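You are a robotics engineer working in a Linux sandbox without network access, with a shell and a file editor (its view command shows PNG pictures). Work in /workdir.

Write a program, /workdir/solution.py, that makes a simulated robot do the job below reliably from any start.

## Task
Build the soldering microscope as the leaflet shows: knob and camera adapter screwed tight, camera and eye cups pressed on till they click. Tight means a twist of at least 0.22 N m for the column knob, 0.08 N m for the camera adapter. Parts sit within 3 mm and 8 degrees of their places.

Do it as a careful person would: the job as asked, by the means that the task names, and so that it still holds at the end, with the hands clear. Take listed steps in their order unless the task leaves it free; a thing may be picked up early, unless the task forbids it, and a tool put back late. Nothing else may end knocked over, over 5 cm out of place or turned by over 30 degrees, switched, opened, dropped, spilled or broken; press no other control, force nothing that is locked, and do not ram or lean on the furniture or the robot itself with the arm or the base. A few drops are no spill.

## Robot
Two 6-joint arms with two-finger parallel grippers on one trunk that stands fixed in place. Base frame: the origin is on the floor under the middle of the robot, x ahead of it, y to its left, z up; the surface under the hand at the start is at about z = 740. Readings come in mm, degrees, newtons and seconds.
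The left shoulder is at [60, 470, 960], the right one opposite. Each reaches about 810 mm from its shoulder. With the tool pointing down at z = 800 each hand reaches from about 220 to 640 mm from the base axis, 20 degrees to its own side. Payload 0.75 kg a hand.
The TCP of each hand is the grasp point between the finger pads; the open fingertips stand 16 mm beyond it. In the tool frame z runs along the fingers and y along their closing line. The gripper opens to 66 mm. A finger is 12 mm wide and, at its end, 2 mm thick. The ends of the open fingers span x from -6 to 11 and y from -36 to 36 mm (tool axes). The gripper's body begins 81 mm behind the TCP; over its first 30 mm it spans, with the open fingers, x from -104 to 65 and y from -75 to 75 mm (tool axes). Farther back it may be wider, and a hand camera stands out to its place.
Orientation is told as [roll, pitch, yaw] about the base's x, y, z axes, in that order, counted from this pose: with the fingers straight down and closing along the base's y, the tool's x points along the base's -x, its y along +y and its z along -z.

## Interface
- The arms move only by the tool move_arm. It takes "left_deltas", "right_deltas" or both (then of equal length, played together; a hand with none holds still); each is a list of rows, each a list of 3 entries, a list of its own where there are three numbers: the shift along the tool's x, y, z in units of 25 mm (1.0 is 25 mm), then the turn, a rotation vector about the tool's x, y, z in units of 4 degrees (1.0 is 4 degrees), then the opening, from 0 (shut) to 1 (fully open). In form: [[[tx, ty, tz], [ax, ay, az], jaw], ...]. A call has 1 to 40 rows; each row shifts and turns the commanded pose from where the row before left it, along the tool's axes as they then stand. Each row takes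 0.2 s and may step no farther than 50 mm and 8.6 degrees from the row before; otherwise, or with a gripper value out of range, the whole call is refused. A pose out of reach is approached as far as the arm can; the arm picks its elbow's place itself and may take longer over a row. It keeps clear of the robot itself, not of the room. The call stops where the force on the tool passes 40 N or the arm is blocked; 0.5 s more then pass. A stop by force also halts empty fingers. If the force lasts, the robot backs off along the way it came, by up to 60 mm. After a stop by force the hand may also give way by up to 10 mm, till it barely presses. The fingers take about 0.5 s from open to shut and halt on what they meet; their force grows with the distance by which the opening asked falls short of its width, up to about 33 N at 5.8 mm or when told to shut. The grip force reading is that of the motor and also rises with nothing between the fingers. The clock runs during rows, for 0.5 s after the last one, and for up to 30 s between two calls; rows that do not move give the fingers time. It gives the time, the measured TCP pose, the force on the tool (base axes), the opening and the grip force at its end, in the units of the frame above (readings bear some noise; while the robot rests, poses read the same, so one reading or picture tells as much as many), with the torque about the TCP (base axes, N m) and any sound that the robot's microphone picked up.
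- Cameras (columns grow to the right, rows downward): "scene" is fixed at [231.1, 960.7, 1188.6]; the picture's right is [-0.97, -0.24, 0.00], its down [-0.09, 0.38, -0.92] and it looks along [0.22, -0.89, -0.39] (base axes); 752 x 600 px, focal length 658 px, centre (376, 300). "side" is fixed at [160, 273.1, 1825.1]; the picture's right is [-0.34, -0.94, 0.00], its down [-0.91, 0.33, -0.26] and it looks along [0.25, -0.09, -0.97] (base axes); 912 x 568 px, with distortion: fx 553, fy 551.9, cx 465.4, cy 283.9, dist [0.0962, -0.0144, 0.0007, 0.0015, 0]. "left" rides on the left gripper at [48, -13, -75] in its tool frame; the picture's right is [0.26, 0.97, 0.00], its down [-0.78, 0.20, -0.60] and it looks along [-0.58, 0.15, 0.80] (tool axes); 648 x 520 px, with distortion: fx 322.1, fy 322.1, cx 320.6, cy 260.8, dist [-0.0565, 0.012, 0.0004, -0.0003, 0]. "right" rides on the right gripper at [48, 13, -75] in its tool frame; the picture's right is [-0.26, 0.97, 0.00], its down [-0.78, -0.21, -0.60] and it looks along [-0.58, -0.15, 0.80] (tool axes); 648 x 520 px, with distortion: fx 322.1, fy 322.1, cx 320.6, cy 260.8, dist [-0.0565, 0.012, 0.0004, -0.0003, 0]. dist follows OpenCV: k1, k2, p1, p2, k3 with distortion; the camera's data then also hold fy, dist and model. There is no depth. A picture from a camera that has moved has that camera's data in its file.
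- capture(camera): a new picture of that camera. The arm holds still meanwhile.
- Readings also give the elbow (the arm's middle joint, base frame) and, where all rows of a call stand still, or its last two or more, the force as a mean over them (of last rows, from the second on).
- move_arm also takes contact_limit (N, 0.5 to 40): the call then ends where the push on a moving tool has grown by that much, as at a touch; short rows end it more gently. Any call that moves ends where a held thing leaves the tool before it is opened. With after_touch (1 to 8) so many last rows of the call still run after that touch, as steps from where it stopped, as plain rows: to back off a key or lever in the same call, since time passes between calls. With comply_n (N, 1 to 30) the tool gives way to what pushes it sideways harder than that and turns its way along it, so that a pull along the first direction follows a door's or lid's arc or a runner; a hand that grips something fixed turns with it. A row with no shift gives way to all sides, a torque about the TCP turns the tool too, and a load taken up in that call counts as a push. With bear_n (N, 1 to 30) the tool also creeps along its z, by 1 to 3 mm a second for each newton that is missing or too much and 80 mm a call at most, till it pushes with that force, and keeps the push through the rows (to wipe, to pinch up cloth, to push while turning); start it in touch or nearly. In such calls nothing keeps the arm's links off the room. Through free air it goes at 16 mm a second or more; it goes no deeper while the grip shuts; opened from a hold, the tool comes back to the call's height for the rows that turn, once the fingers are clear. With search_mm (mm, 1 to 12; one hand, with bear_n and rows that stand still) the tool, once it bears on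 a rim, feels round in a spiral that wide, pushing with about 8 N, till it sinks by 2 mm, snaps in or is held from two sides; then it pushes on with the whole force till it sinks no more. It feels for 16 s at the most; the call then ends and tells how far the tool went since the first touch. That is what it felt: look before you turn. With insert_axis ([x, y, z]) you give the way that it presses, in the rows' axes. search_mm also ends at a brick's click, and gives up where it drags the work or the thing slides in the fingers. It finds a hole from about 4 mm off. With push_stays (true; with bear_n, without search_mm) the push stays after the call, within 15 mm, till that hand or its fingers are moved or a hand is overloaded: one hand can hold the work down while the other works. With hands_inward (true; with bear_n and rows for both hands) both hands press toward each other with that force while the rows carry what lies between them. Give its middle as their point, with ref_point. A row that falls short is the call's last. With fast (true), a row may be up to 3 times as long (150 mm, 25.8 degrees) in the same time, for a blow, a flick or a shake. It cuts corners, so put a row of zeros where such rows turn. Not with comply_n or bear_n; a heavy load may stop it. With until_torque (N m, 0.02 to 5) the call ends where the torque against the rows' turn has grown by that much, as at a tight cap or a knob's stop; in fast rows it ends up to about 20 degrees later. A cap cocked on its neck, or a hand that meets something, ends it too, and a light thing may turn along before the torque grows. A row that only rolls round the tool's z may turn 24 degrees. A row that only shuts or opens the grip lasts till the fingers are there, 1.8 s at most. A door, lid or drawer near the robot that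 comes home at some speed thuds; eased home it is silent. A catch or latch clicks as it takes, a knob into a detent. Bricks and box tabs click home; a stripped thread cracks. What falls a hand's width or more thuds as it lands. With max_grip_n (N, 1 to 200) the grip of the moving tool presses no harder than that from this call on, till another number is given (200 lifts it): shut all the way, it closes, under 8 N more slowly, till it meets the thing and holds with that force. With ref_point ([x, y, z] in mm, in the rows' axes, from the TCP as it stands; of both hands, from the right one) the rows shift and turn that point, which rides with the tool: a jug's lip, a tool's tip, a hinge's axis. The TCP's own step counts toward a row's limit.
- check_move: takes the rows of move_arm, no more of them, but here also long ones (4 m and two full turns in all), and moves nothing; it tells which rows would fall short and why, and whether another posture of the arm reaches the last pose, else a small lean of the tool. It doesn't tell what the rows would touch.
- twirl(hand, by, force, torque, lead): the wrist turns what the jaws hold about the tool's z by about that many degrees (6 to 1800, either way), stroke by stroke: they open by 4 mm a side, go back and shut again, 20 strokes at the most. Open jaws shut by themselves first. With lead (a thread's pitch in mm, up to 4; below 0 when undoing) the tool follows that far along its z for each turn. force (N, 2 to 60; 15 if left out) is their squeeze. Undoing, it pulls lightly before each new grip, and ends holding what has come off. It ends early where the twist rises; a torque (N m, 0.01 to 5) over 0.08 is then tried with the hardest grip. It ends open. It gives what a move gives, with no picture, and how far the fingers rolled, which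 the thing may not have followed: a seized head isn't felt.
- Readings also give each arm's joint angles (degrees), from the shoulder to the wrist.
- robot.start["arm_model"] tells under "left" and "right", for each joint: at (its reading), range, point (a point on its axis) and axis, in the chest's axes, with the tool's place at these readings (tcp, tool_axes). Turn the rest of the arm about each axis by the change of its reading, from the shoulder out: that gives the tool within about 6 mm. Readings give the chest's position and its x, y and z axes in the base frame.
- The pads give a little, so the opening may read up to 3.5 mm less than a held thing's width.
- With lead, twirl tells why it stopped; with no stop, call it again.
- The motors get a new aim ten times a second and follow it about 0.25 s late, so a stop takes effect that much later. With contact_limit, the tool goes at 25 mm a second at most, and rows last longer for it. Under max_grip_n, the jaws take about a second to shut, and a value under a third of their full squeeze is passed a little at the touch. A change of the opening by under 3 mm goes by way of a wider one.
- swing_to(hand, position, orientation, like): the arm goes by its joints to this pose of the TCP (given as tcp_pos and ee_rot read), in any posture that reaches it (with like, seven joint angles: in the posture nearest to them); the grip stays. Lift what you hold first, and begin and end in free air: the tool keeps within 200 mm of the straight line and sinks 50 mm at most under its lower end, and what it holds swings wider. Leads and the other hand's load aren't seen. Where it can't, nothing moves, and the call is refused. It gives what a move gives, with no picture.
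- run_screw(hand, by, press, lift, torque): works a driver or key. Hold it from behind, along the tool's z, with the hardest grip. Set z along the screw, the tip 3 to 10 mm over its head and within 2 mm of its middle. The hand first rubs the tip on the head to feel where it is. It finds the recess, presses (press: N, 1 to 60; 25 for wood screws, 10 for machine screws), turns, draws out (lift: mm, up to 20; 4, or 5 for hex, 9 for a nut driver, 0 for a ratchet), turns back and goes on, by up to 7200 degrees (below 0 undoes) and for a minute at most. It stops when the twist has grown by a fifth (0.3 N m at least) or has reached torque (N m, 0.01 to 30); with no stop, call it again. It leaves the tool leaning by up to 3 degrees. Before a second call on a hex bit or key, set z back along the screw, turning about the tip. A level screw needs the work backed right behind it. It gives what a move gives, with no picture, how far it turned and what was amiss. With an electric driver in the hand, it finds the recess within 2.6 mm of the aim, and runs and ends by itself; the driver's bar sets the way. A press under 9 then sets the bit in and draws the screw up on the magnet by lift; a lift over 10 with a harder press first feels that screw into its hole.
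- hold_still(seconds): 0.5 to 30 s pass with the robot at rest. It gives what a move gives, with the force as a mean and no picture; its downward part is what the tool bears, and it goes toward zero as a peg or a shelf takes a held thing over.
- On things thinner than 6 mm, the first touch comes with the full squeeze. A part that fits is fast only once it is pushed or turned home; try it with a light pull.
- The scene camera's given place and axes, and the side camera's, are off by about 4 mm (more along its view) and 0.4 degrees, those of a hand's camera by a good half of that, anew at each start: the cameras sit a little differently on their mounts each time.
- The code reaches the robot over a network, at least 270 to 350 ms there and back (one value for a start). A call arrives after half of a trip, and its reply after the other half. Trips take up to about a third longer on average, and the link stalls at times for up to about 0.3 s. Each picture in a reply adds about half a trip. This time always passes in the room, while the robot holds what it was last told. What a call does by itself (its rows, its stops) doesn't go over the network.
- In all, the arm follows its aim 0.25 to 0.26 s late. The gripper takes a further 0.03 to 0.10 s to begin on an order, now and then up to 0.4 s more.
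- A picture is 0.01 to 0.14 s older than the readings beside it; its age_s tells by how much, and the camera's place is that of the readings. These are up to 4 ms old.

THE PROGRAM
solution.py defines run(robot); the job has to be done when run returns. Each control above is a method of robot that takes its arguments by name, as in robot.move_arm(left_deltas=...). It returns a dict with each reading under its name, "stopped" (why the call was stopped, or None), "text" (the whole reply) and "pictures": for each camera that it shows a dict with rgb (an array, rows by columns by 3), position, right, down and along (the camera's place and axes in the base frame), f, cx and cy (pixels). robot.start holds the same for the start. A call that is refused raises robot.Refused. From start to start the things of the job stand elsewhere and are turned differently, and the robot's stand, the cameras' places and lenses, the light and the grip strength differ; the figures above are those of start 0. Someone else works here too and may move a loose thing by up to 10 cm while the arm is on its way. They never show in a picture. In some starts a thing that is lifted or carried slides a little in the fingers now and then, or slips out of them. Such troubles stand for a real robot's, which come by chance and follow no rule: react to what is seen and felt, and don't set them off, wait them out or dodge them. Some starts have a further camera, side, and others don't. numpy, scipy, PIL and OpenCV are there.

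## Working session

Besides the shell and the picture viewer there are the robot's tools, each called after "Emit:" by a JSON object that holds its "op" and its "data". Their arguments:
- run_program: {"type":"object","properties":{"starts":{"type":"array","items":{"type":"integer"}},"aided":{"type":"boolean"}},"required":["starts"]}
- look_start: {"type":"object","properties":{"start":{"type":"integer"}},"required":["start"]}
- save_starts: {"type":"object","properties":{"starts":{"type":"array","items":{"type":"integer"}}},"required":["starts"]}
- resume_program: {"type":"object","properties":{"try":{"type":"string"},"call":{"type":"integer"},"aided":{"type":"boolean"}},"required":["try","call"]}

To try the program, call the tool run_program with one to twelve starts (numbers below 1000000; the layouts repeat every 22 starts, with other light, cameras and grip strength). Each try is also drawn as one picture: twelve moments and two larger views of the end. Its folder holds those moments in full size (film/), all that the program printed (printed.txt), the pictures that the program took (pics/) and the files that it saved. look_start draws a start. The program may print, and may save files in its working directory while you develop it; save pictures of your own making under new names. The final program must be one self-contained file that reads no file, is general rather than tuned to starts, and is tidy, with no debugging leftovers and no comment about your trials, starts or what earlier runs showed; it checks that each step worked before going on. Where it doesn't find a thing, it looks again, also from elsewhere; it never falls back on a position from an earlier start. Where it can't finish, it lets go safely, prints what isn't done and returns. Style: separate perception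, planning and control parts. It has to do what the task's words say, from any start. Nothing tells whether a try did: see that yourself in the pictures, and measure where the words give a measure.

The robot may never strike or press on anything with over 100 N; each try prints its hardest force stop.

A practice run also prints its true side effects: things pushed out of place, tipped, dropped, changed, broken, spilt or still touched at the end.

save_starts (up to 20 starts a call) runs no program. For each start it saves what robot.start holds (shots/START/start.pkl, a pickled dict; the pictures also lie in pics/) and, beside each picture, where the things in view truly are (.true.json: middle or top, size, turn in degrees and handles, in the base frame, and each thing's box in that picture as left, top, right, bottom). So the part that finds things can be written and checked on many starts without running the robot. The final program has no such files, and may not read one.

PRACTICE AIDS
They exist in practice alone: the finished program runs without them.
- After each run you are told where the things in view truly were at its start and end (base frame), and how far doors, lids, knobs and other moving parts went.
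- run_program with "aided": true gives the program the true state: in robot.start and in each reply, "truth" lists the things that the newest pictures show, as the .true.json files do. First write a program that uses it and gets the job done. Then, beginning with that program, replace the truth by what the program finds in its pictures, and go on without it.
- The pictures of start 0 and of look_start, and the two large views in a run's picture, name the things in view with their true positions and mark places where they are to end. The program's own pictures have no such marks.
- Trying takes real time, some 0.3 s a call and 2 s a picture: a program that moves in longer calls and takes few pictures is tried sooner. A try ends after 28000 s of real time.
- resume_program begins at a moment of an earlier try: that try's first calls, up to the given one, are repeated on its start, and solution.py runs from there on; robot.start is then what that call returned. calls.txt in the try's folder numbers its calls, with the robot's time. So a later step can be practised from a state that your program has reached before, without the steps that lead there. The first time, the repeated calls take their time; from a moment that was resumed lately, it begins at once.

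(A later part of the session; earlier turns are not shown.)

```bash
cd /workdir; cat src/g_control.py; cat src/h_task.py
```

```text
# ======================================================================================
# Control: moving soft arms with friction to where they should be
# ======================================================================================

STILL = ([0.0, 0.0, 0.0], [0.0, 0.0, 0.0])
PLAY = np.array([0.25, 0.6, 0.48, 0.2, 0.14, 0.36])
STIFFNESS = np.array([1.2, 3.0, 3.3, 0.5, 0.45, 0.17])


class Setback(Exception):
    """A step went wrong in a way that another attempt may mend."""


def eased(length):
    """Shares of a way of `length` full rows at which rows end, with a gentle start and stop."""
    steps = np.array([0.4, 0.8] + [1.0] * max(math.ceil(length - 2.4), 0) + [0.7, 0.35, 0.15])
    return np.cumsum(steps) / steps.sum()


class Arm:
    """One arm with its gripper and camera.

    A joint stays put while its command lies within its play of it, and trails the command by that much while
    it moves. `slack` is the command less the reading; each move is led by the play.
    """

    def __init__(self, robot, hand):
        self.robot, self.hand = robot, hand
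        self.calibration = Calibration(hand)
        self.slack, self.jaw = np.zeros(6), 1.0
        self.hold, self.partner = None, None
        self.read(robot.start)

    def settle_on(self, T):
        """Refines the coarse joint readings so that they give the finer reading of the tool's pose."""
        for _ in range(3):
            now, points, axes = chain(self.hand, self.q)
            change = np.c_[np.radians(np.cross(axes, now[:3, 3] - points)), 3 * axes]
            gap = twist_between(now, T) * [1, 1, 1, 3, 3, 3]
            self.q = self.q + np.linalg.solve(change @ change.T + 0.02 * np.eye(6), change @ gap)

    def read(self, reply):
        roll, pitch, yaw = reply[f"{self.hand}_ee_rot"]
        self.q = np.delete(np.array(reply[f"{self.hand}_joint angles"], float), 2)
        self.settle_on(pose(reply[f"{self.hand}_tcp_pos"], rot_z(yaw) @ rot_y(pitch) @ rot_x(roll) @ TOOL_DOWN))
        self.opening = float(reply[f"{self.hand}_opening"])
        self.force = np.array(reply[f"{self.hand}_wrist_force"], float)
        self.torque = np.array(reply[f"{self.hand}_wrist_torque"], float)
        self.stopped, self.text = reply.get("stopped"), reply.get("text", "")
        if self.hold is not None:
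            self.held.pose = self.tool @ self.hold.place

    @property
    def held(self):
        return self.hold and self.hold.thing

    @property
    def tool(self):
        return self.calibration.tool(self.q)

    @property
    def solid(self):
        return arm_solid(self.hand, self.q, self.tool, self.opening)

    def picture(self):
        """A new view from the hand's camera, whose pose is still the motors' reading."""
        return View(self.robot.capture(camera=self.hand)["pictures"][self.hand])

    def send(self, commands, rest=2, **options):
        """Plays commanded joint postures as rows, then some rows at rest."""
        rows, command = [], self.q + self.slack
        before = forward(self.hand, command)
        for command in commands:
            after = forward(self.hand, command)
            step = inverse(before) @ after
            turn = vec_of(step[:3, :3]).round(4)
            count = max(1, math.ceil(norm(step[:3, 3]) / 48), math.ceil(norm(turn) / 8.3))
            rows += [((rot_vec(-turn * k / count) @ step[:3, 3] / (25 * count)).tolist(), (turn / (4 * count)).tolist())
                     for k in range(count)]
            before = after
        rows = [[*row, self.jaw] for row in rows + [STILL] * rest]
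        for first in range(0, len(rows), 40):
            reply, resting = self.robot.move_arm(**{f"{self.hand}_deltas": rows[first:first + 40]}, **options), self.partner.q
            self.read(reply)
            self.partner.read(reply)
            self.partner.slack = self.partner.slack + resting - self.partner.q
            if self.stopped:
                break
        self.slack = np.zeros(6) if self.stopped else command - self.q
        if self.held is not None and "left the tool" in (self.stopped or ""):
            raise Setback(f"the {self.held.kind.name} slipped from the fingers")

    def lead(self, postures):
        """For each posture in turn, the slack with which each joint gets there; a joint at rest is eased."""
        slacks, before, slack = [], self.q, self.slack
        for q in postures:
            moving = np.abs(q - before) > 0.004
            slack = np.where(moving, np.sign(q - before) * PLAY, np.clip(slack, -0.6 * PLAY, 0.6 * PLAY))
            slacks.append(slack)
            before = np.where(moving, q, before)
        return np.array(slacks)

    def follow(self, postures, **options):
        """Moves through joint postures in free air."""
        start, slacks = self.q, self.lead(postures)
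        self.send(np.array(postures) + slacks, **options)
        if not self.stopped:
            way = np.sign(slacks[-1]) * (np.abs(slacks[-1]) >= PLAY)
            arrived = (way != 0) & (((self.q - start) * way > 0.04) | (np.abs(postures[-1] - start) > 4))
            self.slack = np.where(arrived, way * PLAY, np.clip(self.slack, -PLAY, PLAY))

    def shift(self, offsets, **options):
        """Moves the command through some offsets from where it is, without turning it."""
        command = forward(self.hand, self.q + self.slack)
        commands = joints_for(self.hand, np.array([shifted(command, offset) for offset in offsets]))
        if np.isnan(commands).any():
            raise Setback(f"the {self.hand} arm cannot reach that far")
        self.send(commands, **options)

    def travel(self, corners_, pace=1.0):
        """Moves through the corners of a route, straight in joint space between them."""
        dense = np.concatenate([np.linspace(a, b, 12, endpoint=False) for a, b in zip(corners_, corners_[1:])]
                               + [corners_[-1][None]])
        tools = [forward(self.hand, q) for q in dense]
        steps = np.array([twist_between(a, b) for a, b in zip(tools, tools[1:])])
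        rows = np.max([np.linalg.norm(steps[:, :3], axis=1) / 36, np.linalg.norm(steps[:, 3:], axis=1) / 7,
                       np.abs(np.diff(dense, axis=0)).max(1) / 8], 0) / pace
        length = np.r_[0, np.cumsum(rows + 1e-9)]
        places = eased(length[-1]) * length[-1]
        self.follow(np.array([np.interp(places, length, column) for column in dense.T]).T)

    def postures_along(self, poses):
        """Joint readings for true tool poses that lead on from where the tool is."""
        here = self.calibration.joints(self.tool)
        postures = [self.calibration.joints(T) for T in poses]
        if here is None or any(q is None for q in postures):
            raise Setback(f"the {self.hand} arm cannot reach that far")
        return np.array(postures) + (self.q - here if np.abs(self.q - here).max() < 1 else 0)

    def line(self, goal, step):
        """Tool poses on the straight way to a goal, at most `step` mm apart."""
        start = self.tool
        twist = twist_between(start, goal)
        length = max(norm(twist[:3]), 4 * norm(twist[3:])) / step
        shares = eased(length) if length > 2 else np.array([0.45, 0.85, 1.0])
        return [nudged(start, twist * share) for share in shares]

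    def glide(self, goal, step=14.0, **options):
        """Moves the tool straight to a pose through free air."""
        self.follow(self.postures_along(self.line(goal, step)), **options)

    def push(self, postures, force, **options):
        """Follows postures while in touch, with the joints wound up to exert a force at the TCP."""
        T, points, axes = chain(self.hand, self.q)
        windup = np.cross(axes, T[:3, 3] - points) @ force / 1000 / STIFFNESS
        shares = np.minimum(np.arange(1, len(postures) + 1) / min(len(postures), 3), 1)
        self.send(np.array(postures) + self.lead(postures) + np.outer(shares, windup), **options)

    def relax(self):
        """Lets the command come back to where the arm is, so that it presses on nothing."""
        if np.abs(self.slack / PLAY).max() > 0.3:
            self.send([self.q + self.slack * share for share in (0.5, 0.15, 0.0)])

    def set_jaw(self, opening, rest=3, **options):
        self.jaw = float(np.clip(opening / FULL_OPENING, 0, 1))
        self.send([], rest=rest, **options)


class RunUp:
    """A repeatable way to bring an arm to poses along an axis, which learns by how much the arm misses them.

    Each joint comes from the same side every time, and from far enough to take up its play.
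    """

    PROFILE = np.array([(1, 1), (1, 1), (0.85, 0.55), (0.68, 0.15), (0.5, 0), (0.32, 0), (0.16, 0), (0.05, 0), (0, 0)])

    def __init__(self, arm, goal, axis, rise=15.0):
        low, high = arm.postures_along([goal, shifted(goal, rise * axis)])
        T, points, axes = chain(arm.hand, low)
        self.arm, self.way, self.bias = arm, high - low, np.zeros(6)
        self.side = np.sign(self.way + 0.5 * PLAY * np.clip(np.cross(axes, T[:3, 3] - points) @ axis / 100, -1, 1))
        travel = np.maximum(self.side * self.way, 0)
        self.offsets = self.side * (self.PROFILE @ [travel, np.maximum(PLAY - travel, 0)] - PLAY)
        self.offsets[0] += 2 * self.side * PLAY

    def to(self, goal, **options):
        arm = self.arm
        end = arm.postures_along([goal])[0]
        back = float(np.clip((end + self.way - arm.q) @ self.way / (self.way @ self.way), 0, 1))
        lift = [arm.q + self.side * PLAY * lead + self.way * back * share for lead, share in ((0.6, 0.25), (1, 0.65))]
        arm.send(np.r_[lift, end + self.offsets] + self.bias, **options)

    def learn(self, goal, gain, free=None):
        """Takes in how far the arm is from a goal, or only how far it is off the line along `free`."""
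        miss = twist_between(self.arm.tool, goal)
        if free is not None:
            miss = np.r_[miss[:3] - free * (miss[:3] @ free), 0, 0, 0]
        here, there = self.arm.postures_along([self.arm.tool, nudged(self.arm.tool, miss)])
        self.bias += gain * (there - here)
# ======================================================================================
# The job: looking round, and building step by step
# ======================================================================================


SEATED = spread(0.3, (0.2, 0.2, 0.6))


class Mating:
    """A held part on its way to its seat; its places are those of its mouth, in a frame at the mate's entrance."""

    def __init__(self, world, arm, step, move):
        self.world, self.arm, self.step = world, arm, step
        self.mouth = inverse(move.goal) @ step.goal(world) @ pose(step.mouth)

    @property
    def gate(self):
        return self.step.goal(self.world) @ pose(self.step.mouth + self.step.travel * UP)

    @property
    def axis(self):
        return self.gate[:3, 2]

    @property
    def state(self):
        return inverse(self.gate) @ self.step.thing.pose @ self.mouth

    @property
    def offset(self):
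        return self.state[:3, 3]

    @property
    def height(self):
        """How far the part is from its seat."""
        return self.offset[2] + self.step.travel

    def tool(self, height, aside=(0, 0)):
        """The tool's pose with the mouth at some height over the entrance."""
        return self.gate @ pose((*aside, height)) @ inverse(self.arm.hold.place @ self.mouth)

    def n(self, *a):
        note(*a, self.offset, f"h {self.height:.1f}", vec_of(self.state[:3, :3]), "F", self.arm.force, self.arm.stopped or "", *[l for l in self.arm.text.split("\n") if "sound" in l or "hear" in l])


class Workshop:
    """The two arms and what they know of the table; one arm works while the other is parked."""

    def __init__(self, robot):
        self.robot, self.world = robot, World()
        self.arms = {hand: Arm(robot, hand) for hand in HANDS}
        self.steps = leaflet_steps()
        for hand, arm in self.arms.items():
            arm.partner = self.arms[OTHER[hand]]

    def space(self, arm, without=()):
        """The room as an arm meets it now."""
        load = None if arm.held is None else apply(arm.hold.place, arm.held.kind.skin)
        obstacles = Solid.union([self.world.obstacles([arm.held, *without]), self.arms[OTHER[arm.hand]].solid])
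        return Space(arm.calibration, obstacles, max(arm.opening, arm.jaw * FULL_OPENING), load)

    def try_to_go(self, arm, postures):
        """Takes an arm to the first of some joint postures to which it has a free route; tells whether it had."""
        space = self.space(arm)
        route = next(filter(None, (space.route(arm.q, q) for q in itertools.islice(postures, 4) if q is not None)), None)
        if route is not None:
            arm.travel(route, pace=1.0 if arm.held is None else 0.75)
            if arm.stopped:
                raise Setback(f"the {arm.hand} arm was stopped on its way: {arm.stopped}")
        return route is not None

    def go(self, arm, *postures):
        if not self.try_to_go(arm, postures):
            raise Setback(f"the {arm.hand} arm finds no free way")

    def face(self, arm, point, distances, direction, near=None):
        """Points a hand's camera at a point; tells whether that could be done."""
        return self.try_to_go(arm, self.space(arm).lookouts(point, distances, direction, arm.q if near is None else near))

    def park(self, arm):
        if np.abs(arm.q - PARKED).max() > 6:
            self.go(arm, PARKED)

    def take_arm(self, hand):
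        """The arm of that side, with the other one out of its way."""
        self.park(self.arms[OTHER[hand]])
        return self.arms[hand]

    def fixed_views(self, fresh=False):
        names = [name for name in self.robot.start["pictures"] if name not in HANDS]
        return [View((self.robot.capture(camera=name) if fresh else self.robot.start)["pictures"][name]) for name in names]

    def shot(self, arm):
        """A picture from a hand's camera, with what both arms hide in it."""
        view, other = arm.picture(), self.arms[OTHER[arm.hand]]
        camera = inverse(arm.tool @ arm.calibration.mount)
        view.blockers = finger_blockers(camera @ arm.tool, arm.opening) + finger_blockers(camera @ other.tool, other.opening)
        view.blockers += other.solid.subset(np.s_[2:]).placed(camera).bounding_planes()
        return arm, view, arm.q

    def look(self, arm, things=(), helper=None):
        """Takes pictures, and fits the hands' cameras, what the first holds, the assembly and the given things to them."""
        seated = sorted((t for t in self.world.parts if t.seated), key=lambda t: t.solid.distance(arm.tool[None, :3, 3], 999)[0])
        shots = [self.shot(a) for a in (arm, helper) if a is not None]
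        return self.interpret(shots, list(dict.fromkeys([*things, *seated[:4]])))

    def interpret(self, shots, things=()):
        world, (holder, first, posture), marks = self.world, shots[0], [self.world.mat, self.world.stand, *things]
        changes = [arm.calibration.place(view, q) for arm, view, q in shots]
        before = {mover: mover.pose for mover in [*things, *(view for _, view, _ in shots)]}
        held, tool = holder.held, holder.calibration.tool(posture)
        if held is not None:
            holder.hold.follow(first, tool, world)
        fit = Fit([view for _, view, _ in shots], marks + [held] * (held is not None), world, held).run()
        if held is not None and holder.hold.is_seen:
            holder.hold.place = holder.calibration.mount @ inverse(first.pose) @ held.pose
        placed = False
        for (arm, view, _), change in reversed(list(zip(shots, changes))):
            found, expected = fit.tally(marks, [view])
            placed = found > max(25, 0.5 * expected) or (placed and fit.support(held, fit.views[1:]) > 0.5)
            if placed:
                arm.calibration.learn(change, twist_between(before[view], view.pose), view.cov, fit.cov_of(view))
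                view.cov = fit.cov_of(view)
        for thing in things:
            if fit.support(thing) < 0.5:
                thing.pose = before[thing]
        if held is not None:
            held.pose = holder.calibration.tool(posture) @ holder.hold.place
        return fit

    def watch(self, holder, point):
        """Brings the other hand's camera to where it sees a point from aside of the holder's line of sight."""
        helper = self.arms[OTHER[holder.hand]]
        sight, natural = point - (holder.tool @ holder.calibration.mount)[:3, 3], unit((point - shoulder(helper.hand)) * [1, 1, 0])
        across = unit(np.cross(sight, UP))
        direction = unit(across * np.sign(across @ natural) + natural) - 0.4 * UP
        return helper if self.face(helper, point, (190, 250, 320), direction) else None

    def locate_stand(self):
        """Finds the mat with the stand on it; its pose then anchors everything else."""
        views = self.fixed_views()
        where = find_mat(views)
        if where is None:
            raise Setback("the mat is not in sight")
        both = Thing(Kind("mat and stand", slab(MAT_X, (-MAT_Y, MAT_Y), (0, MAT_TOP), 8, BROWN, GREEN) + stand_pieces()),
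                     where, spread((8, 8, 0), (0, 0, 1.5)))
        Fit(views, [both], self.world).run()
        self.world.mat.pose = self.world.stand.pose = both.pose

    def survey(self):
        """Looks over the whole table with both hands; returns the views."""
        world = self.world
        behind = apply(world.stand.pose, (COLUMN_X + 90, 0, 0))[0]
        world.clutter = [Solid.of(box((190, 1300), (-1200, 1200), (TABLE_Z, TABLE_Z + 85), WOOD)
                                  + box((behind, 1300), (-1200, 1200), (TABLE_Z, TABLE_Z + 280), WOOD))]
        views = []
        for hand in HANDS:
            arm, side = self.take_arm(hand), SIDE[hand]
            spots = [((0, 40 * side), 360), ((-50, 0), 330)]
            for row, y in enumerate((80, 200, 320, 450)):
                spots += [((x, y * side), 265 + x / 8) for x in (-140, 20, 180)[::1 - 2 * (row % 2)]]
            shots = []
            for index, (spot, distance) in enumerate(spots):
                point = apply(world.mat.pose, (*spot, 15))
                direction = unit(point - shoulder(hand)) * [0.5, 0.5, 0] + rot_z(140 * index) @ [0.25, 0, -1]
                if self.try_to_go(arm, self.space(arm).lookouts(point, (distance,), direction, arm.q, False)):
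                    shots.append(self.shot(arm))
            arm.calibration.mount = fit_mount(hand, [(view, arm.opening) for _, view, _ in shots[::3]])
            for shot in shots:
                shot[1].blockers = finger_blockers(inverse(arm.calibration.mount), arm.opening)
                self.interpret([shot])
            views += [view for _, view, _ in shots]
        return views

    def take_stock(self):
        world, views = self.world, self.survey()
        world.clutter = []
        finder = Finder(views, world)
        finder.find_leaflet()
        finder.find_cloths()
        finder.find(world.parts)

    def plan(self, step):
        calibrations = {hand: arm.calibration for hand, arm in self.arms.items()}
        things = [step.thing] if step.thing else [t for t in self.world.parts if t.kind is step.kind and not t.seated and t.pose is not None]
        options = [(*Planner(self.world, calibrations, thing).plan(step), thing) for thing in things]
        _, move, step.thing = min(options, key=lambda option: option[0])
        return move

    def loosen(self, thing, shift=2.0):
        level = is_level(thing, self.world.mat.pose)
        thing.cov = spread((shift, shift, 0.3), (0.3, 0.3, 3)) if level else spread((shift, shift, 1), 3)

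    def pick(self, thing, move):
        arm = self.take_arm(move.hand)
        arm.jaw = move.opening / FULL_OPENING

        def tool(back):
            return thing.pose @ move.grip @ pose(-back * UP)

        sight = (tool(0) @ arm.calibration.mount)[:3, 2] * [0.7, 0.7, 1]
        self.face(arm, thing.middle, (190, 250, 320), sight, arm.calibration.joints(tool(30)))
        self.loosen(thing)
        fit = self.look(arm, [thing])
        note("far", thing, fit)
        self.go(arm, arm.calibration.joints(tool(45)))
        run_up = RunUp(arm, tool(10), -tool(0)[:3, 2])
        run_up.to(tool(28))
        note("first", twist_between(tool(28), arm.tool))
        run_up.learn(tool(28), 0.9)
        self.loosen(thing, 1.5)
        fit = self.look(arm, [thing])
        note("near", thing, fit)
        for _ in range(3):
            run_up.to(tool(0))
            note("in", twist_between(tool(0), arm.tool))
            if norm(twist_between(tool(0), arm.tool)[:3]) < 1.6:
                break
            run_up.learn(tool(0), 0.7)
        grip = inverse(arm.tool) @ thing.pose
        arm.set_jaw(0, 5)
        note("shut", move.width, arm.opening)
        arm.hold = Hold(thing, shifted(grip, [0, -apply(grip, move.grip[:3, 3])[1], 0]), move.contact)
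        arm.glide(shifted(arm.tool, 50 * UP))
        before = arm.hold.place
        fit = self.look(arm)
        note("held", thing, fit, twist_between(before, arm.hold.place))
        return arm

    def let_go(self, arm, opening):
        arm.relax()
        arm.set_jaw(opening, 4)
        thing, arm.hold = arm.held, None
        arm.glide(arm.tool @ pose(-38 * UP), 10.0)
        return thing

    def set_down(self, arm, move):
        def tool(rise):
            return shifted(move.goal, rise * UP) @ inverse(arm.hold.place)

        self.go(arm, arm.calibration.joints(tool(30)))
        self.look(arm)
        arm.glide(tool(-1.0), 7.0)
        note("down", twist_between(tool(0), arm.tool), arm.force)
        thing = self.let_go(arm, move.opening)
        self.loosen(thing)
        note("set", thing, self.look(arm, [thing]))

    def insert(self, arm, step, move):
        mating, thing = Mating(self.world, arm, step, move), step.thing
        self.go(arm, arm.calibration.joints(mating.tool(30)))
        mating.n("above", thing, self.look(arm))
        helper = self.watch(arm, mating.gate[:3, 3])
        run_up = RunUp(arm, mating.tool(0), mating.axis)
        for height, gain in ((15, 0.9), (4, 0.7)):
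            run_up.to(mating.tool(height))
            mating.n("hover")
            run_up.learn(mating.tool(height), gain)
            mating.n("look", thing, self.look(arm, (), helper))
        checkpoint(self, f"{self.steps.index(step)}hover", move)
        depth, random = 5.0, np.random.default_rng(0)
        for attempt in range(12):
            aside = random.normal(size=2) * 0.06 * attempt
            run_up.to(mating.tool(-depth, aside))
            mating.n("try", aside)
            if mating.offset[2] < -min(2.2, 0.7 * step.travel):
                break
            run_up.learn(mating.tool(0, aside), 0.6, mating.axis)
            if attempt % 3 == 1:
                mating.n("look", thing, self.look(arm, (), helper))
        else:
            raise Setback(f"the {thing.kind.name} does not go in")
        mating.n("in", thing, self.look(arm, (), helper))
        checkpoint(self, f"{self.steps.index(step)}in", move)
        if step.torque or step.clicks:
            raise Setback("todo")
        if mating.height > 4:
            arm.glide(mating.tool(1 - step.travel), 7.0)
            mating.n("slid")
        for _ in range(3):
            arm.push(arm.postures_along(arm.line(mating.tool(-step.travel - 1.5), 3.0)), -3 * mating.axis)
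            mating.n("pressed")
            if mating.height < 1:
                break
        mating.n("look", thing, self.look(arm, (), helper))
        self.let_go(arm, move.opening)
        thing.cov = spread(1.5, 2.0)
        mating.n("left", thing, self.look(arm, [thing], helper))
        thing.cov, thing.seated = SEATED, True

    def do(self, step):
        while True:
            move = self.plan(step)
            note("==", step.kind.name, move.hand, move.is_final, angle_between((move.goal @ move.grip)[:3, 2], -UP))
            arm = self.pick(step.thing, move)
            checkpoint(self, f"{self.steps.index(step)}held", move)
            if move.is_final:
                return self.insert(arm, step, move)
            self.set_down(arm, move)
```

```bash
cd /workdir; cat src/f_grasps.py; cat src/e_paths.py
```

```text
# ======================================================================================
# Planning: where the parts belong, how to grip them, and which hand takes them there
# ======================================================================================


class Step:
    """One step of the leaflet: a kind of part and its seat, in the frame of the part that bears it or of the stand.

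    The part meets its mate `travel` above the seat; the fingers may let go `drop` above it.
    """

    def __init__(self, kind, seat, travel, on=None, drop=0.0, torque=0.0, clicks=False):
        self.kind, self.seat, self.travel, self.on = kind, seat, travel, on
        self.drop, self.torque, self.clicks = drop, torque, clicks
        self.mouth, self.thing = np.array([COLUMN_X * (kind in (RING_LIGHT, FOCUS_ARM)), 0.0, 0.0]), None

    def goal(self, world):
        return (world.stand.pose if self.on is None else self.on.frame(world)) @ self.seat

    def frame(self, world):
        """Pose of the seated part; a round one is given the turn of its seat."""
        goal, actual = self.goal(world), self.thing.pose
        if not self.kind.is_round:
            return actual
        return pose(actual[:3, 3], swing(goal[:3, 2], actual[:3, 2]) @ goal[:3, :3])


def leaflet_steps():
    def on_column(z):
        return pose((COLUMN_X, 0, z))

    sides = (-1, 1)
    light = Step(RING_LIGHT, pose((0, 0, 119.4)), 92.8)
    holder = Step(FOCUS_ARM, pose((0, 0, 165.4)), 46.8)
    zoom = Step(ZOOM, pose((0, 0, -14.6)), 32.2, holder)
    head = Step(HEAD, pose((0, 0, 69.6)), 8.4, zoom)
    adapter = Step(ADAPTER, pose((9.2, 0, 31.9)), 4.7, head, torque=0.08)
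    eyepieces = [Step(EYEPIECE, pose((-19.5, 33 * side, 31.9), rot_y(-30)) @ pose((0, 0, 6.8)), 22.5, head) for side in sides]
    return [Step(PLATE, pose((0, 0, 22.7)), 4.5, drop=2.5),
            *(Step(CLIP, pose((42, 34 * side, BASE_TOP)), 8) for side in sides),
            *(Step(LAMP, pose((0, 69 * side, BASE_TOP), rot_z(-90 * side)), 14) for side in sides),
            light, Step(LENS, pose((0, 0, 5.4)), 10.3, light), Step(SLEEVE, on_column(143.4), 68.8), holder,
            Step(WASHER, on_column(209.4), 2.8, drop=2.0), Step(KNOB, on_column(213.4), 6.6, torque=0.22),
            zoom, head, adapter, Step(CAMERA, pose((0, 0, 31.9)), 6.1, adapter, clicks=True), *eyepieces,
            *(Step(CUP, pose((0, 0, 43.8)), 5.2, eyepiece, clicks=True) for eyepiece in eyepieces)]


ALL_ROUND = range(0, 360, 15)
PAD = np.array([(x, 0, z) for x in np.arange(-8.5, 13) for z in np.arange(-3.5, 17)
                if -1.6 - 0.35 * (16.5 - z) < x < 8.4 + 0.2 * (17.5 - z)])
FINGERTIP = FINGER_SKIN[FINGER_SKIN[:, 2] > -2]
FINGER_SHANK = FINGER_SKIN[FINGER_SKIN[:, 2] <= -2]
WRIST_SKIN = np.array([rot_z(turn) @ (LINK_RADIUS, 0, z) for turn in range(0, 360, 45) for z in (-160, -185, -210)])


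def patch(width, span, tips, frame=None, turns=(0,), cost=0.0, from_below=False, slack=14.0):
    """Grips across a surface that spans a range of heights along the z of a frame: (tool pose, width, opening, contact, cost).

    The fingers lean by any angle, reach down to one of the heights `tips`, and have the surface amid their pads.
    """
    frames = [pose() if frame is None else frame]
    frames += [frames[0] @ pose(UP * sum(span), rot_x(180))] * from_below
    grips = []
    for lean, roll, tip in itertools.product(range(0, 91, 10), (0, 180), tips):
        axes = rot_y(-lean) @ TOOL_DOWN @ rot_z(roll)
        lowest = min(axes[2] @ TIP_FRONT, axes[2] @ TIP_BACK)
        heights = PAD @ axes[2] - lowest + tip
        touching = PAD[(heights > span[0]) & (heights < span[1])]
        if len(touching) > 8:
            tool = pose((-touching.mean(0) @ axes[0], 0, tip - lowest), axes)
            grips += [(base @ pose(rotation=rot_z(turn)) @ tool, width, min(width + slack, FULL_OPENING), touching.mean(0),
                       cost + 6 / math.sqrt(len(touching)))
                      for base, turn in itertools.product(frames, turns)]
    return grips


def patches(kind):
    hub, across = pose((COLUMN_X, 0, 0)), (90, 270)
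    if kind is HEAD:
        grips = [patch(58, (9, 32), (11, 17), pose((-2.8, y, 0)), across, abs(y) / 40) for y in (-36, -18, 0, 18, 36)]
        return sum(grips + [patch(29.6, (6, 29), (10, 15), pose((-19.5, y, 31.9), rot_y(-30)), ALL_ROUND, 1.5) for y in (-33, 33)], [])
    if kind is RING_LIGHT:
        return patch(39.6, (0, 24), (13,), hub, ALL_ROUND) + sum((patch(27.4, (1, 11.7), (2.5,), pose((x, 0, 0)), (0, 180)) for x in (61, 70)), [])
    if kind is FOCUS_ARM:
        return patch(37.4, (8, 23), (14.5,), pose((63.2, 0, 21.6), rot_y(-47)), (0, 180), slack=8.0)
    if kind is LAMP:
        return (patch(25.6, (0, 15.5), (3,), None, ALL_ROUND, from_below=True)
                + patch(17.6, (16, 40), (18,), None, ALL_ROUND, 0.3, from_below=True))
    return patch(*{PLATE: (56, (0, 9), (2.5, 3.5), None, across),
                   CLIP: (16, (10, 17), (8,), None, ALL_ROUND),
                   LENS: (55.6, (10.3, 19), (8, 12)),
                   SLEEVE: (35.6, (0, 22), (3, 8)),
                   WASHER: (37.4, (0, 4), (-3, -1, 0.8)),
                   KNOB: (39.6, (11, 24), (7, 11, 14)),
                   ZOOM: (57.8, (32.2, 69.6), (36, 45, 54)),
                   ADAPTER: (31.6, (0, 31.9), (7, 14, 20)),
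                   CAMERA: (43.6, (7.7, 32.8), (8, 14, 19)),
                   EYEPIECE: (30, (22.5, 43.8), (21, 26, 30)),
                   CUP: (34, (0, 13), (1.5, 3))}[kind], from_below=kind.is_round and not kind.reversible)


def least(measure, poses, points, margins=1.0):
    """For each pose, the least distance that `measure` gives for some points carried by it, in shares of margins."""
    count, points = max(1, 30000 // len(points)), np.c_[points, np.ones(len(points))].astype(np.float32)
    results = [np.zeros(0)]
    for first in range(0, len(poses), count):
        placed = points @ poses[first:first + count, :3].transpose(0, 2, 1).astype(np.float32)
        results.append((measure(placed.reshape(-1, 3)).reshape(len(placed), -1) / margins).min(1))
    return np.concatenate(results)


class Field:
    """The distance from some solid on a grid, for rating many poses at once."""

    def __init__(self, solid, low, high, cell, limit=20.0):
        self.low, self.cell = np.array(low, np.float32), cell
        self.grid = np.full(np.ceil((high - self.low) / cell).astype(int), 5 * limit, np.int8)
        extents = np.einsum("mij,mj->mi", np.abs(solid.frames[:, :3, :3]), solid.half) + limit
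        for index, (centre, extent) in enumerate(zip(solid.frames[:, :3, 3], extents)):
            first, last = (np.clip(np.ceil((centre + sign * extent - self.low) / cell), 0, self.grid.shape).astype(int) for sign in (-1, 1))
            piece = solid.subset([index])
            for x in range(first[0], last[0], 16):
                window = np.s_[x:min(x + 16, last[0]), first[1]:last[1], first[2]:last[2]]
                cells = np.mgrid[window]
                distances = piece.piece_distances(cells.reshape(3, -1).T * cell + self.low).reshape(cells.shape[1:])
                self.grid[window] = np.clip(np.rint(5 * distances), -100, self.grid[window])

    def coarse(self, points):
        cells = ((points - self.low) / self.cell + 0.5).astype(np.int32)
        return self.grid.take(np.ravel_multi_index(cells.T, self.grid.shape, mode="clip")) / np.float32(5)

    def fine(self, points):
        return map_coordinates(self.grid, ((points - self.low) / self.cell).T, np.float32, order=1, mode="nearest") / 5

    def room(self, tools, opening):
        """How much of the wanted clearance the hand has in each of some poses: little at its tips, more behind."""
        body, room = np.r_[BODY_SKIN, WRIST_SKIN], np.full(len(tools), 1.0)
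        stages = ((self.coarse, body[::9]), (self.fine, both_fingers(FINGERTIP, opening)),
                  (self.coarse, both_fingers(FINGER_SHANK, opening)), (self.coarse, body))
        for measure, points in stages:
            alive = room > LEAST_ROOM
            room[alive] = np.minimum(room[alive], least(measure, tools[alive], points, np.minimum(5.2 - 0.16 * points[:, 2], 18)))
        return room


LEAST_ROOM, GRIP_TWIST = 0.25, 37.0


class Grips:
    """The ways to hold a kind of part: tool poses in its frame, with their widths and costs."""

    def __init__(self, kind):
        poses, widths, openings, contacts, costs = (np.array(column) for column in zip(*patches(kind)))
        field = Field(kind.solid, kind.skin.min(0) - 24, kind.skin.max(0) + 24, 2.0)
        middles = np.einsum("nij,nj->ni", poses[:, :3, :3], contacts) + poses[:, :3, 3]
        twists = kind.weight * np.abs((np.cross(kind.centre - middles, UP) * poses[:, :3, 1]).sum(1))
        keep = (least(field.coarse, poses, BODY_SKIN) > 8) & (twists < GRIP_TWIST)
        for width, opening in np.unique(np.c_[widths, openings], axis=0):
            for back, gap in ((0, width + 5), *((back, opening) for back in (0, 10, 20, 32, 45))):
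                chosen = keep & (widths == width)
                keep[chosen] = least(field.fine, poses[chosen], both_fingers(FINGER_SKIN, gap) - back * UP) > (2.5 if gap > width + 8 else 0.5)
        self.poses, self.widths, self.openings, self.contacts = poses[keep], widths[keep], openings[keep], contacts[keep]
        self.costs = (costs + 2 * (twists / GRIP_TWIST) ** 2)[keep]

    def __len__(self):
        return len(self.poses)


grips_of = functools.cache(Grips)


def likenesses(kind, where):
    """The turns, in a part's own frame, after which it looks the same; a round one's first has its y level."""
    start = math.degrees(math.atan2(where[2, 1], where[2, 0])) if kind.is_round else 0.0
    turns = [pose(rotation=rot_z(start + turn)) for turn in np.arange(0, 360, kind.period or 15)]
    flips = [pose(), pose(2 * kind.middle * UP, rot_x(180))][:1 + kind.reversible]
    return np.array([turn @ flip for flip in flips for turn in turns])


class Site:
    """A pose of a part, with the cost of each grip of each hand there, and the likeness with which it is least."""

    def __init__(self, kind, where, cost=0.0):
        self.pose, self.cost, self.likenesses = where, cost, likenesses(kind, where)
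        self.costs, self.choice = None, None


class Move:
    """One carry: a hand takes a part, with the tool at `grip` in its frame, till it has the pose `goal`."""

    def __init__(self, hand, grips, index, likeness, goal, is_final):
        self.hand, self.grip, self.goal, self.is_final = hand, likeness @ grips.poses[index], goal, is_final
        self.width, self.opening, self.contact = grips.widths[index], grips.openings[index], grips.contacts[index]


class Planner:
    """Finds the carries that take a part to its seat, if need be by way of free places on the bench."""

    REGRASP, GOOD_ENOUGH = 3.0, 3.5

    def __init__(self, world, calibrations, thing):
        self.world, self.calibrations, self.thing, self.kind = world, calibrations, thing, thing.kind
        self.grips = grips_of(thing.kind)
        self.field = Field(world.obstacles([thing]), (130, -780, TABLE_Z - 8), (900, 780, TABLE_Z + 400), 4.0)

    def rate(self, site, rises, wanted=None, strokes=False):
        """Rates the grips at a site; the part also has to be in reach when shifted by each of `rises`."""
        grips, wanted = self.grips, np.ones(len(self.grips), bool) if wanted is None else wanted
        tools = (site.pose @ site.likenesses)[:, None] @ grips.poses[wanted]
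        openings = np.broadcast_to(grips.openings[wanted], tools.shape[:2])
        costs = np.full((len(HANDS),) + tools.shape[:2], np.inf)
        above = tools[..., 2, 3] - 100 * tools[..., 2, 2] > TABLE_Z + 40
        for index, hand in enumerate(HANDS):
            joints = self.calibrations[hand].rough_joints
            postures = np.array([joints(tools[above] + pose(rise) - pose()) for rise in rises] + [joints(tools[above] @ pose(-40 * UP))])
            twisted = np.ptp(np.nan_to_num(postures), axis=0).max(-1) > 50
            costs[index, above] = awkwardness(postures).max(0) + np.where(twisted, np.inf, 0)
        for opening in np.unique(grips.openings):
            chosen = np.isfinite(costs).any(0) & (openings == opening)
            room = self.field.room(tools[chosen], opening)
            costs[:, chosen] += np.where(room > LEAST_ROOM, 5 * (1 - room) ** 2, np.inf)
        if strokes:
            ahead = np.maximum.accumulate([np.roll(costs, k, 1) for k in range(8)])
            costs = np.min([ahead[k] + 6 / k for k in range(2, 8)], 0)
        site.costs, site.choice = np.full((len(HANDS), len(grips)), np.inf), np.zeros((len(HANDS), len(grips)), int)
        site.costs[:, wanted], site.choice[:, wanted] = costs.min(1) + grips.costs[wanted] / 2, costs.argmin(1)
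        return site

    def free_spots(self):
        """Places on the mat or the bench, in the mat's frame, spread out and with the most room round them."""
        spots = corners(np.arange(BENCH_X[0] + 25, 130, 12), np.arange(-470, 471, 12), (0,))
        ring = np.array([rot_z(turn) @ (1, 0, 0) for turn in range(0, 360, 15)])
        around = spots[:, None] + ring * (0.6 * self.kind.radius + 8)
        spots[:, 2] = ground_height(*spots.T[:2])
        spots = spots[(ground_height(around[..., 0], around[..., 1]) == spots[:, 2:]).all(1) & (spots[:, 2] < BASE_TOP)]
        others = [t.solid for t in self.world.things() if t not in (self.thing, self.world.mat)] + self.world.clutter
        room, chosen = Solid.union(others).distance(apply(self.world.mat.pose, spots + 8 * UP), 110.0), []
        while len(chosen) < 16 and room.max() > 0.5 * self.kind.radius + 14:
            chosen.append(spots[(np.minimum(room, self.kind.radius + 45) - 0.02 * np.abs(spots[:, 1])).argmax()])
            room[np.linalg.norm(spots - chosen[-1], axis=1) < 70] = 0
        return chosen

    def resting_places(self, rests):
        """Sites where the part can be set down clear of the mat's edge and of other things."""
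        kind, mat, sites = self.kind, self.world.mat.pose, []
        for spot, rest in itertools.product(self.free_spots(), rests):
            upright = rest[2, 2] > 0.99
            for yaw in range(0, int(kind.period or (1 if abs(rest[2, 2]) > 0.99 else 360)), 30):
                axes = rot_z(yaw) @ rest
                skin = (kind.skin - kind.middle) @ axes.T
                place = spot - skin[:, 2].min() * UP
                if (ground_height(*(skin * 1.15 + place).T[:2]) == spot[2]).all():
                    gap = self.field.coarse(apply(mat, (skin + place) * [1, 1, 0] + (spot[2] + 16) * UP)).min()
                    if gap > 10:
                        sites.append(Site(kind, mat @ pose(place - axes @ kind.middle, axes), self.REGRASP + 3 * (not upright)))
        return sites

    def plan(self, step):
        """The cost of the best way to the seat of a step and its first carry; None for that if there is no way."""
        seat, lifts = step.goal(self.world), (0 * UP, 50 * UP)
        source = self.rate(Site(self.kind, self.thing.pose), lifts)
        target = self.rate(Site(self.kind, seat @ pose(step.drop * UP)), (0 * UP, (step.travel + 25) * seat[:3, 2]), strokes=step.torque > 0)
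        usable = np.isfinite(np.minimum(source.costs, target.costs)).any(0)
        options, onward = [(target, target.costs)], target.costs
        for rests, wanted, rounds, enough in ((self.kind.rests[:1], usable, 1, self.GOOD_ENOUGH), (self.kind.rests, None, 2, 12.0)):
            if (source.costs + onward).min() > enough:
                stops = [self.rate(site, lifts, wanted) for site in self.resting_places(rests)]
                for _ in range(rounds):
                    options += [(site, site.costs + site.cost + (site.costs + onward).min()) for site in stops]
                    onward = np.min([costs for _, costs in options], 0)
        best = np.unravel_index((source.costs + onward).argmin(), onward.shape)
        cost, site = source.costs[best] + onward[best], min(options, key=lambda option: option[1][best])[0]
        if np.isinf(cost):
            return cost, None
        taken, left = source.likenesses[source.choice[best]], site.likenesses[site.choice[best]]
        goal = (seat if site is target else site.pose) @ left @ inverse(taken)
        return cost, Move(HANDS[best[0]], self.grips, best[1], taken, goal, site is target)
# ======================================================================================
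# Planning: reach, clearance, routes and places to look from
# ======================================================================================

SAFE_LOW = np.array([-170.0, -60.0, 32.0, -165.0, 12.0, -165.0])
SAFE_HIGH = np.array([170.0, 67.0, 150.0, 165.0, 120.0, 165.0])
PARKED = np.array([-22.0, -8.0, 84.0, 0.0, 92.0, 0.0])
TRAVEL_GAP = 24.0


def aimed(hand, point, lean, swing_=0.0, roll=0.0):
    """Tool axes that lean away from the shoulder by `lean`, swung about the vertical and rolled."""
    away = point - shoulder(hand)
    return rot_z(math.degrees(math.atan2(away[1], away[0])) + swing_) @ rot_y(-lean) @ TOOL_DOWN @ rot_z(roll)


def awkwardness(q):
    """Cost of postures near the arm's limits or near a stretched elbow or wrist; infinite beyond them."""
    room = np.minimum(q - SAFE_LOW, SAFE_HIGH - q)
    cost = (np.maximum(1 - room / [20, 6, 25, 70, 22, 60], 0) ** 2) @ [1, 1, 2, 1, 2, 1]
    return np.where((room > 0).all(-1), cost, np.inf)


class Space:
    """The room as one arm meets it, with its fingers at some opening and perhaps a load (points, tool frame)."""

    def __init__(self, calibration, obstacles, opening=FULL_OPENING, load=None):
        self.calibration, self.hand, self.obstacles = calibration, calibration.hand, obstacles
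        self.fingers = both_fingers(FINGER_SKIN, opening)
        self.rough = np.concatenate([self.fingers[::3], BODY_SKIN] + ([] if load is None else [load[::2]]))

    def reach(self, T):
        """Joint readings for a tool pose, or None where the arm cannot take it with room to spare."""
        q = self.calibration.joints(T)
        return q if q is not None and (q > SAFE_LOW).all() and (q < SAFE_HIGH).all() else None

    def arm_gap(self, q, limit=40.0):
        return self.obstacles.distance(link_points(self.hand, q), limit + LINK_RADIUS).min() - LINK_RADIUS

    def gap(self, q, limit=40.0):
        """Least distance of the arm, the hand and its load from the obstacles."""
        points = apply(self.calibration.tool(q), self.rough)
        return min(self.obstacles.distance(points, limit).min(), self.arm_gap(q, limit))

    def is_free(self, start, end, gaps):
        """Whether the joints' straight way keeps its distance; `gaps` is what the two ends leave."""
        travel = np.abs(end - start) @ [11, 11, 8, 2.5, 3.5, 2]
        done = 0.0
        while done < travel:
            need = min(TRAVEL_GAP, gaps[0] - 3 + 0.08 * done, gaps[1] - 3 + 0.08 * (travel - done))
            gap = self.gap(start + (end - start) * done / travel, 70.0)
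            if gap < need:
                return False
            done += max(1.3 * (gap - need), 16.0)
        return True

    def withdrawn(self, q, rise, back):
        T = self.calibration.tool(q)
        inward = unit((shoulder(self.hand) - T[:3, 3]) * [1, 1, 0])
        return q if rise == back == 0 else self.calibration.joints(shifted(T, rise * UP + back * inward))

    def route(self, start, goal):
        """Joint postures from start to goal with free ways between them; None if there are none."""
        escapes = ((0, 0), (45, 0), (40, 45), (100, 50), (10, 100), (170, 110), (260, 190))

        def exits(q):
            own, found = self.gap(q), []
            for rise, back in escapes:
                via = self.withdrawn(q, rise, back)
                if via is not None and (via > JOINT_LOW + 2).all() and (via < JOINT_HIGH - 2).all() and via[4] > 6 \
                        and np.abs(via - q).max() < 75 and self.is_free(q, via, (own, TRAVEL_GAP + 3)):
                    found.append((math.hypot(rise, back), via, self.gap(via)))
            return found

        if self.is_free(start, goal, (self.gap(start), self.gap(goal))):
            return [start, goal]
        for a, b in sorted(itertools.product(exits(start), exits(goal)), key=lambda pair: pair[0][0] + pair[1][0]):
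            if self.is_free(a[1], b[1], (a[2], b[2])):
                return [start, a[1], b[1], goal]
        return None

    def sees(self, eye, point):
        """Whether nothing but what is close to a point hides it."""
        sights = point + corners((-8, 8), (-8, 8), (0, 12)) - eye
        return (self.obstacles.cast(eye, unit(sights))[0] > norm(point - eye) - 45).mean() > 0.7

    def lookouts(self, point, distances, direction, near, unhidden=True):
        """Free postures, not far from `near`, whose camera sees a point clear of the fingers along some direction."""
        mount = self.calibration.mount
        sight = mount[:3, :3] @ unit([0, -0.36, 1])
        axes = [aimed(self.hand, point, *angles)
                for angles in itertools.product(range(-10, 91, 10), (-40, -20, 0, 20, 40), range(-180, 180, 30))]
        tools = np.array([pose(point - R @ (sight * distance + mount[:3, 3]), R) for distance in distances for R in axes])
        postures = self.calibration.rough_joints(tools)
        askew = np.degrees(np.arccos(np.clip(tools[:, :3, :3] @ sight @ unit(direction), -1, 1)))
        costs = askew / 12 + np.nan_to_num(np.abs(postures - near).sum(1)) / 130 + awkwardness(postures)
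        costs += np.repeat(np.subtract(distances, distances[0]) / 60, len(axes))
        for T in tools[np.argsort(costs)[:min(400, np.isfinite(costs).sum())]]:
            q = self.reach(T) if not unhidden or self.sees(apply(T, mount[:3, 3]), point) else None
            if q is not None and self.gap(q) > TRAVEL_GAP + 4:
                yield q
```

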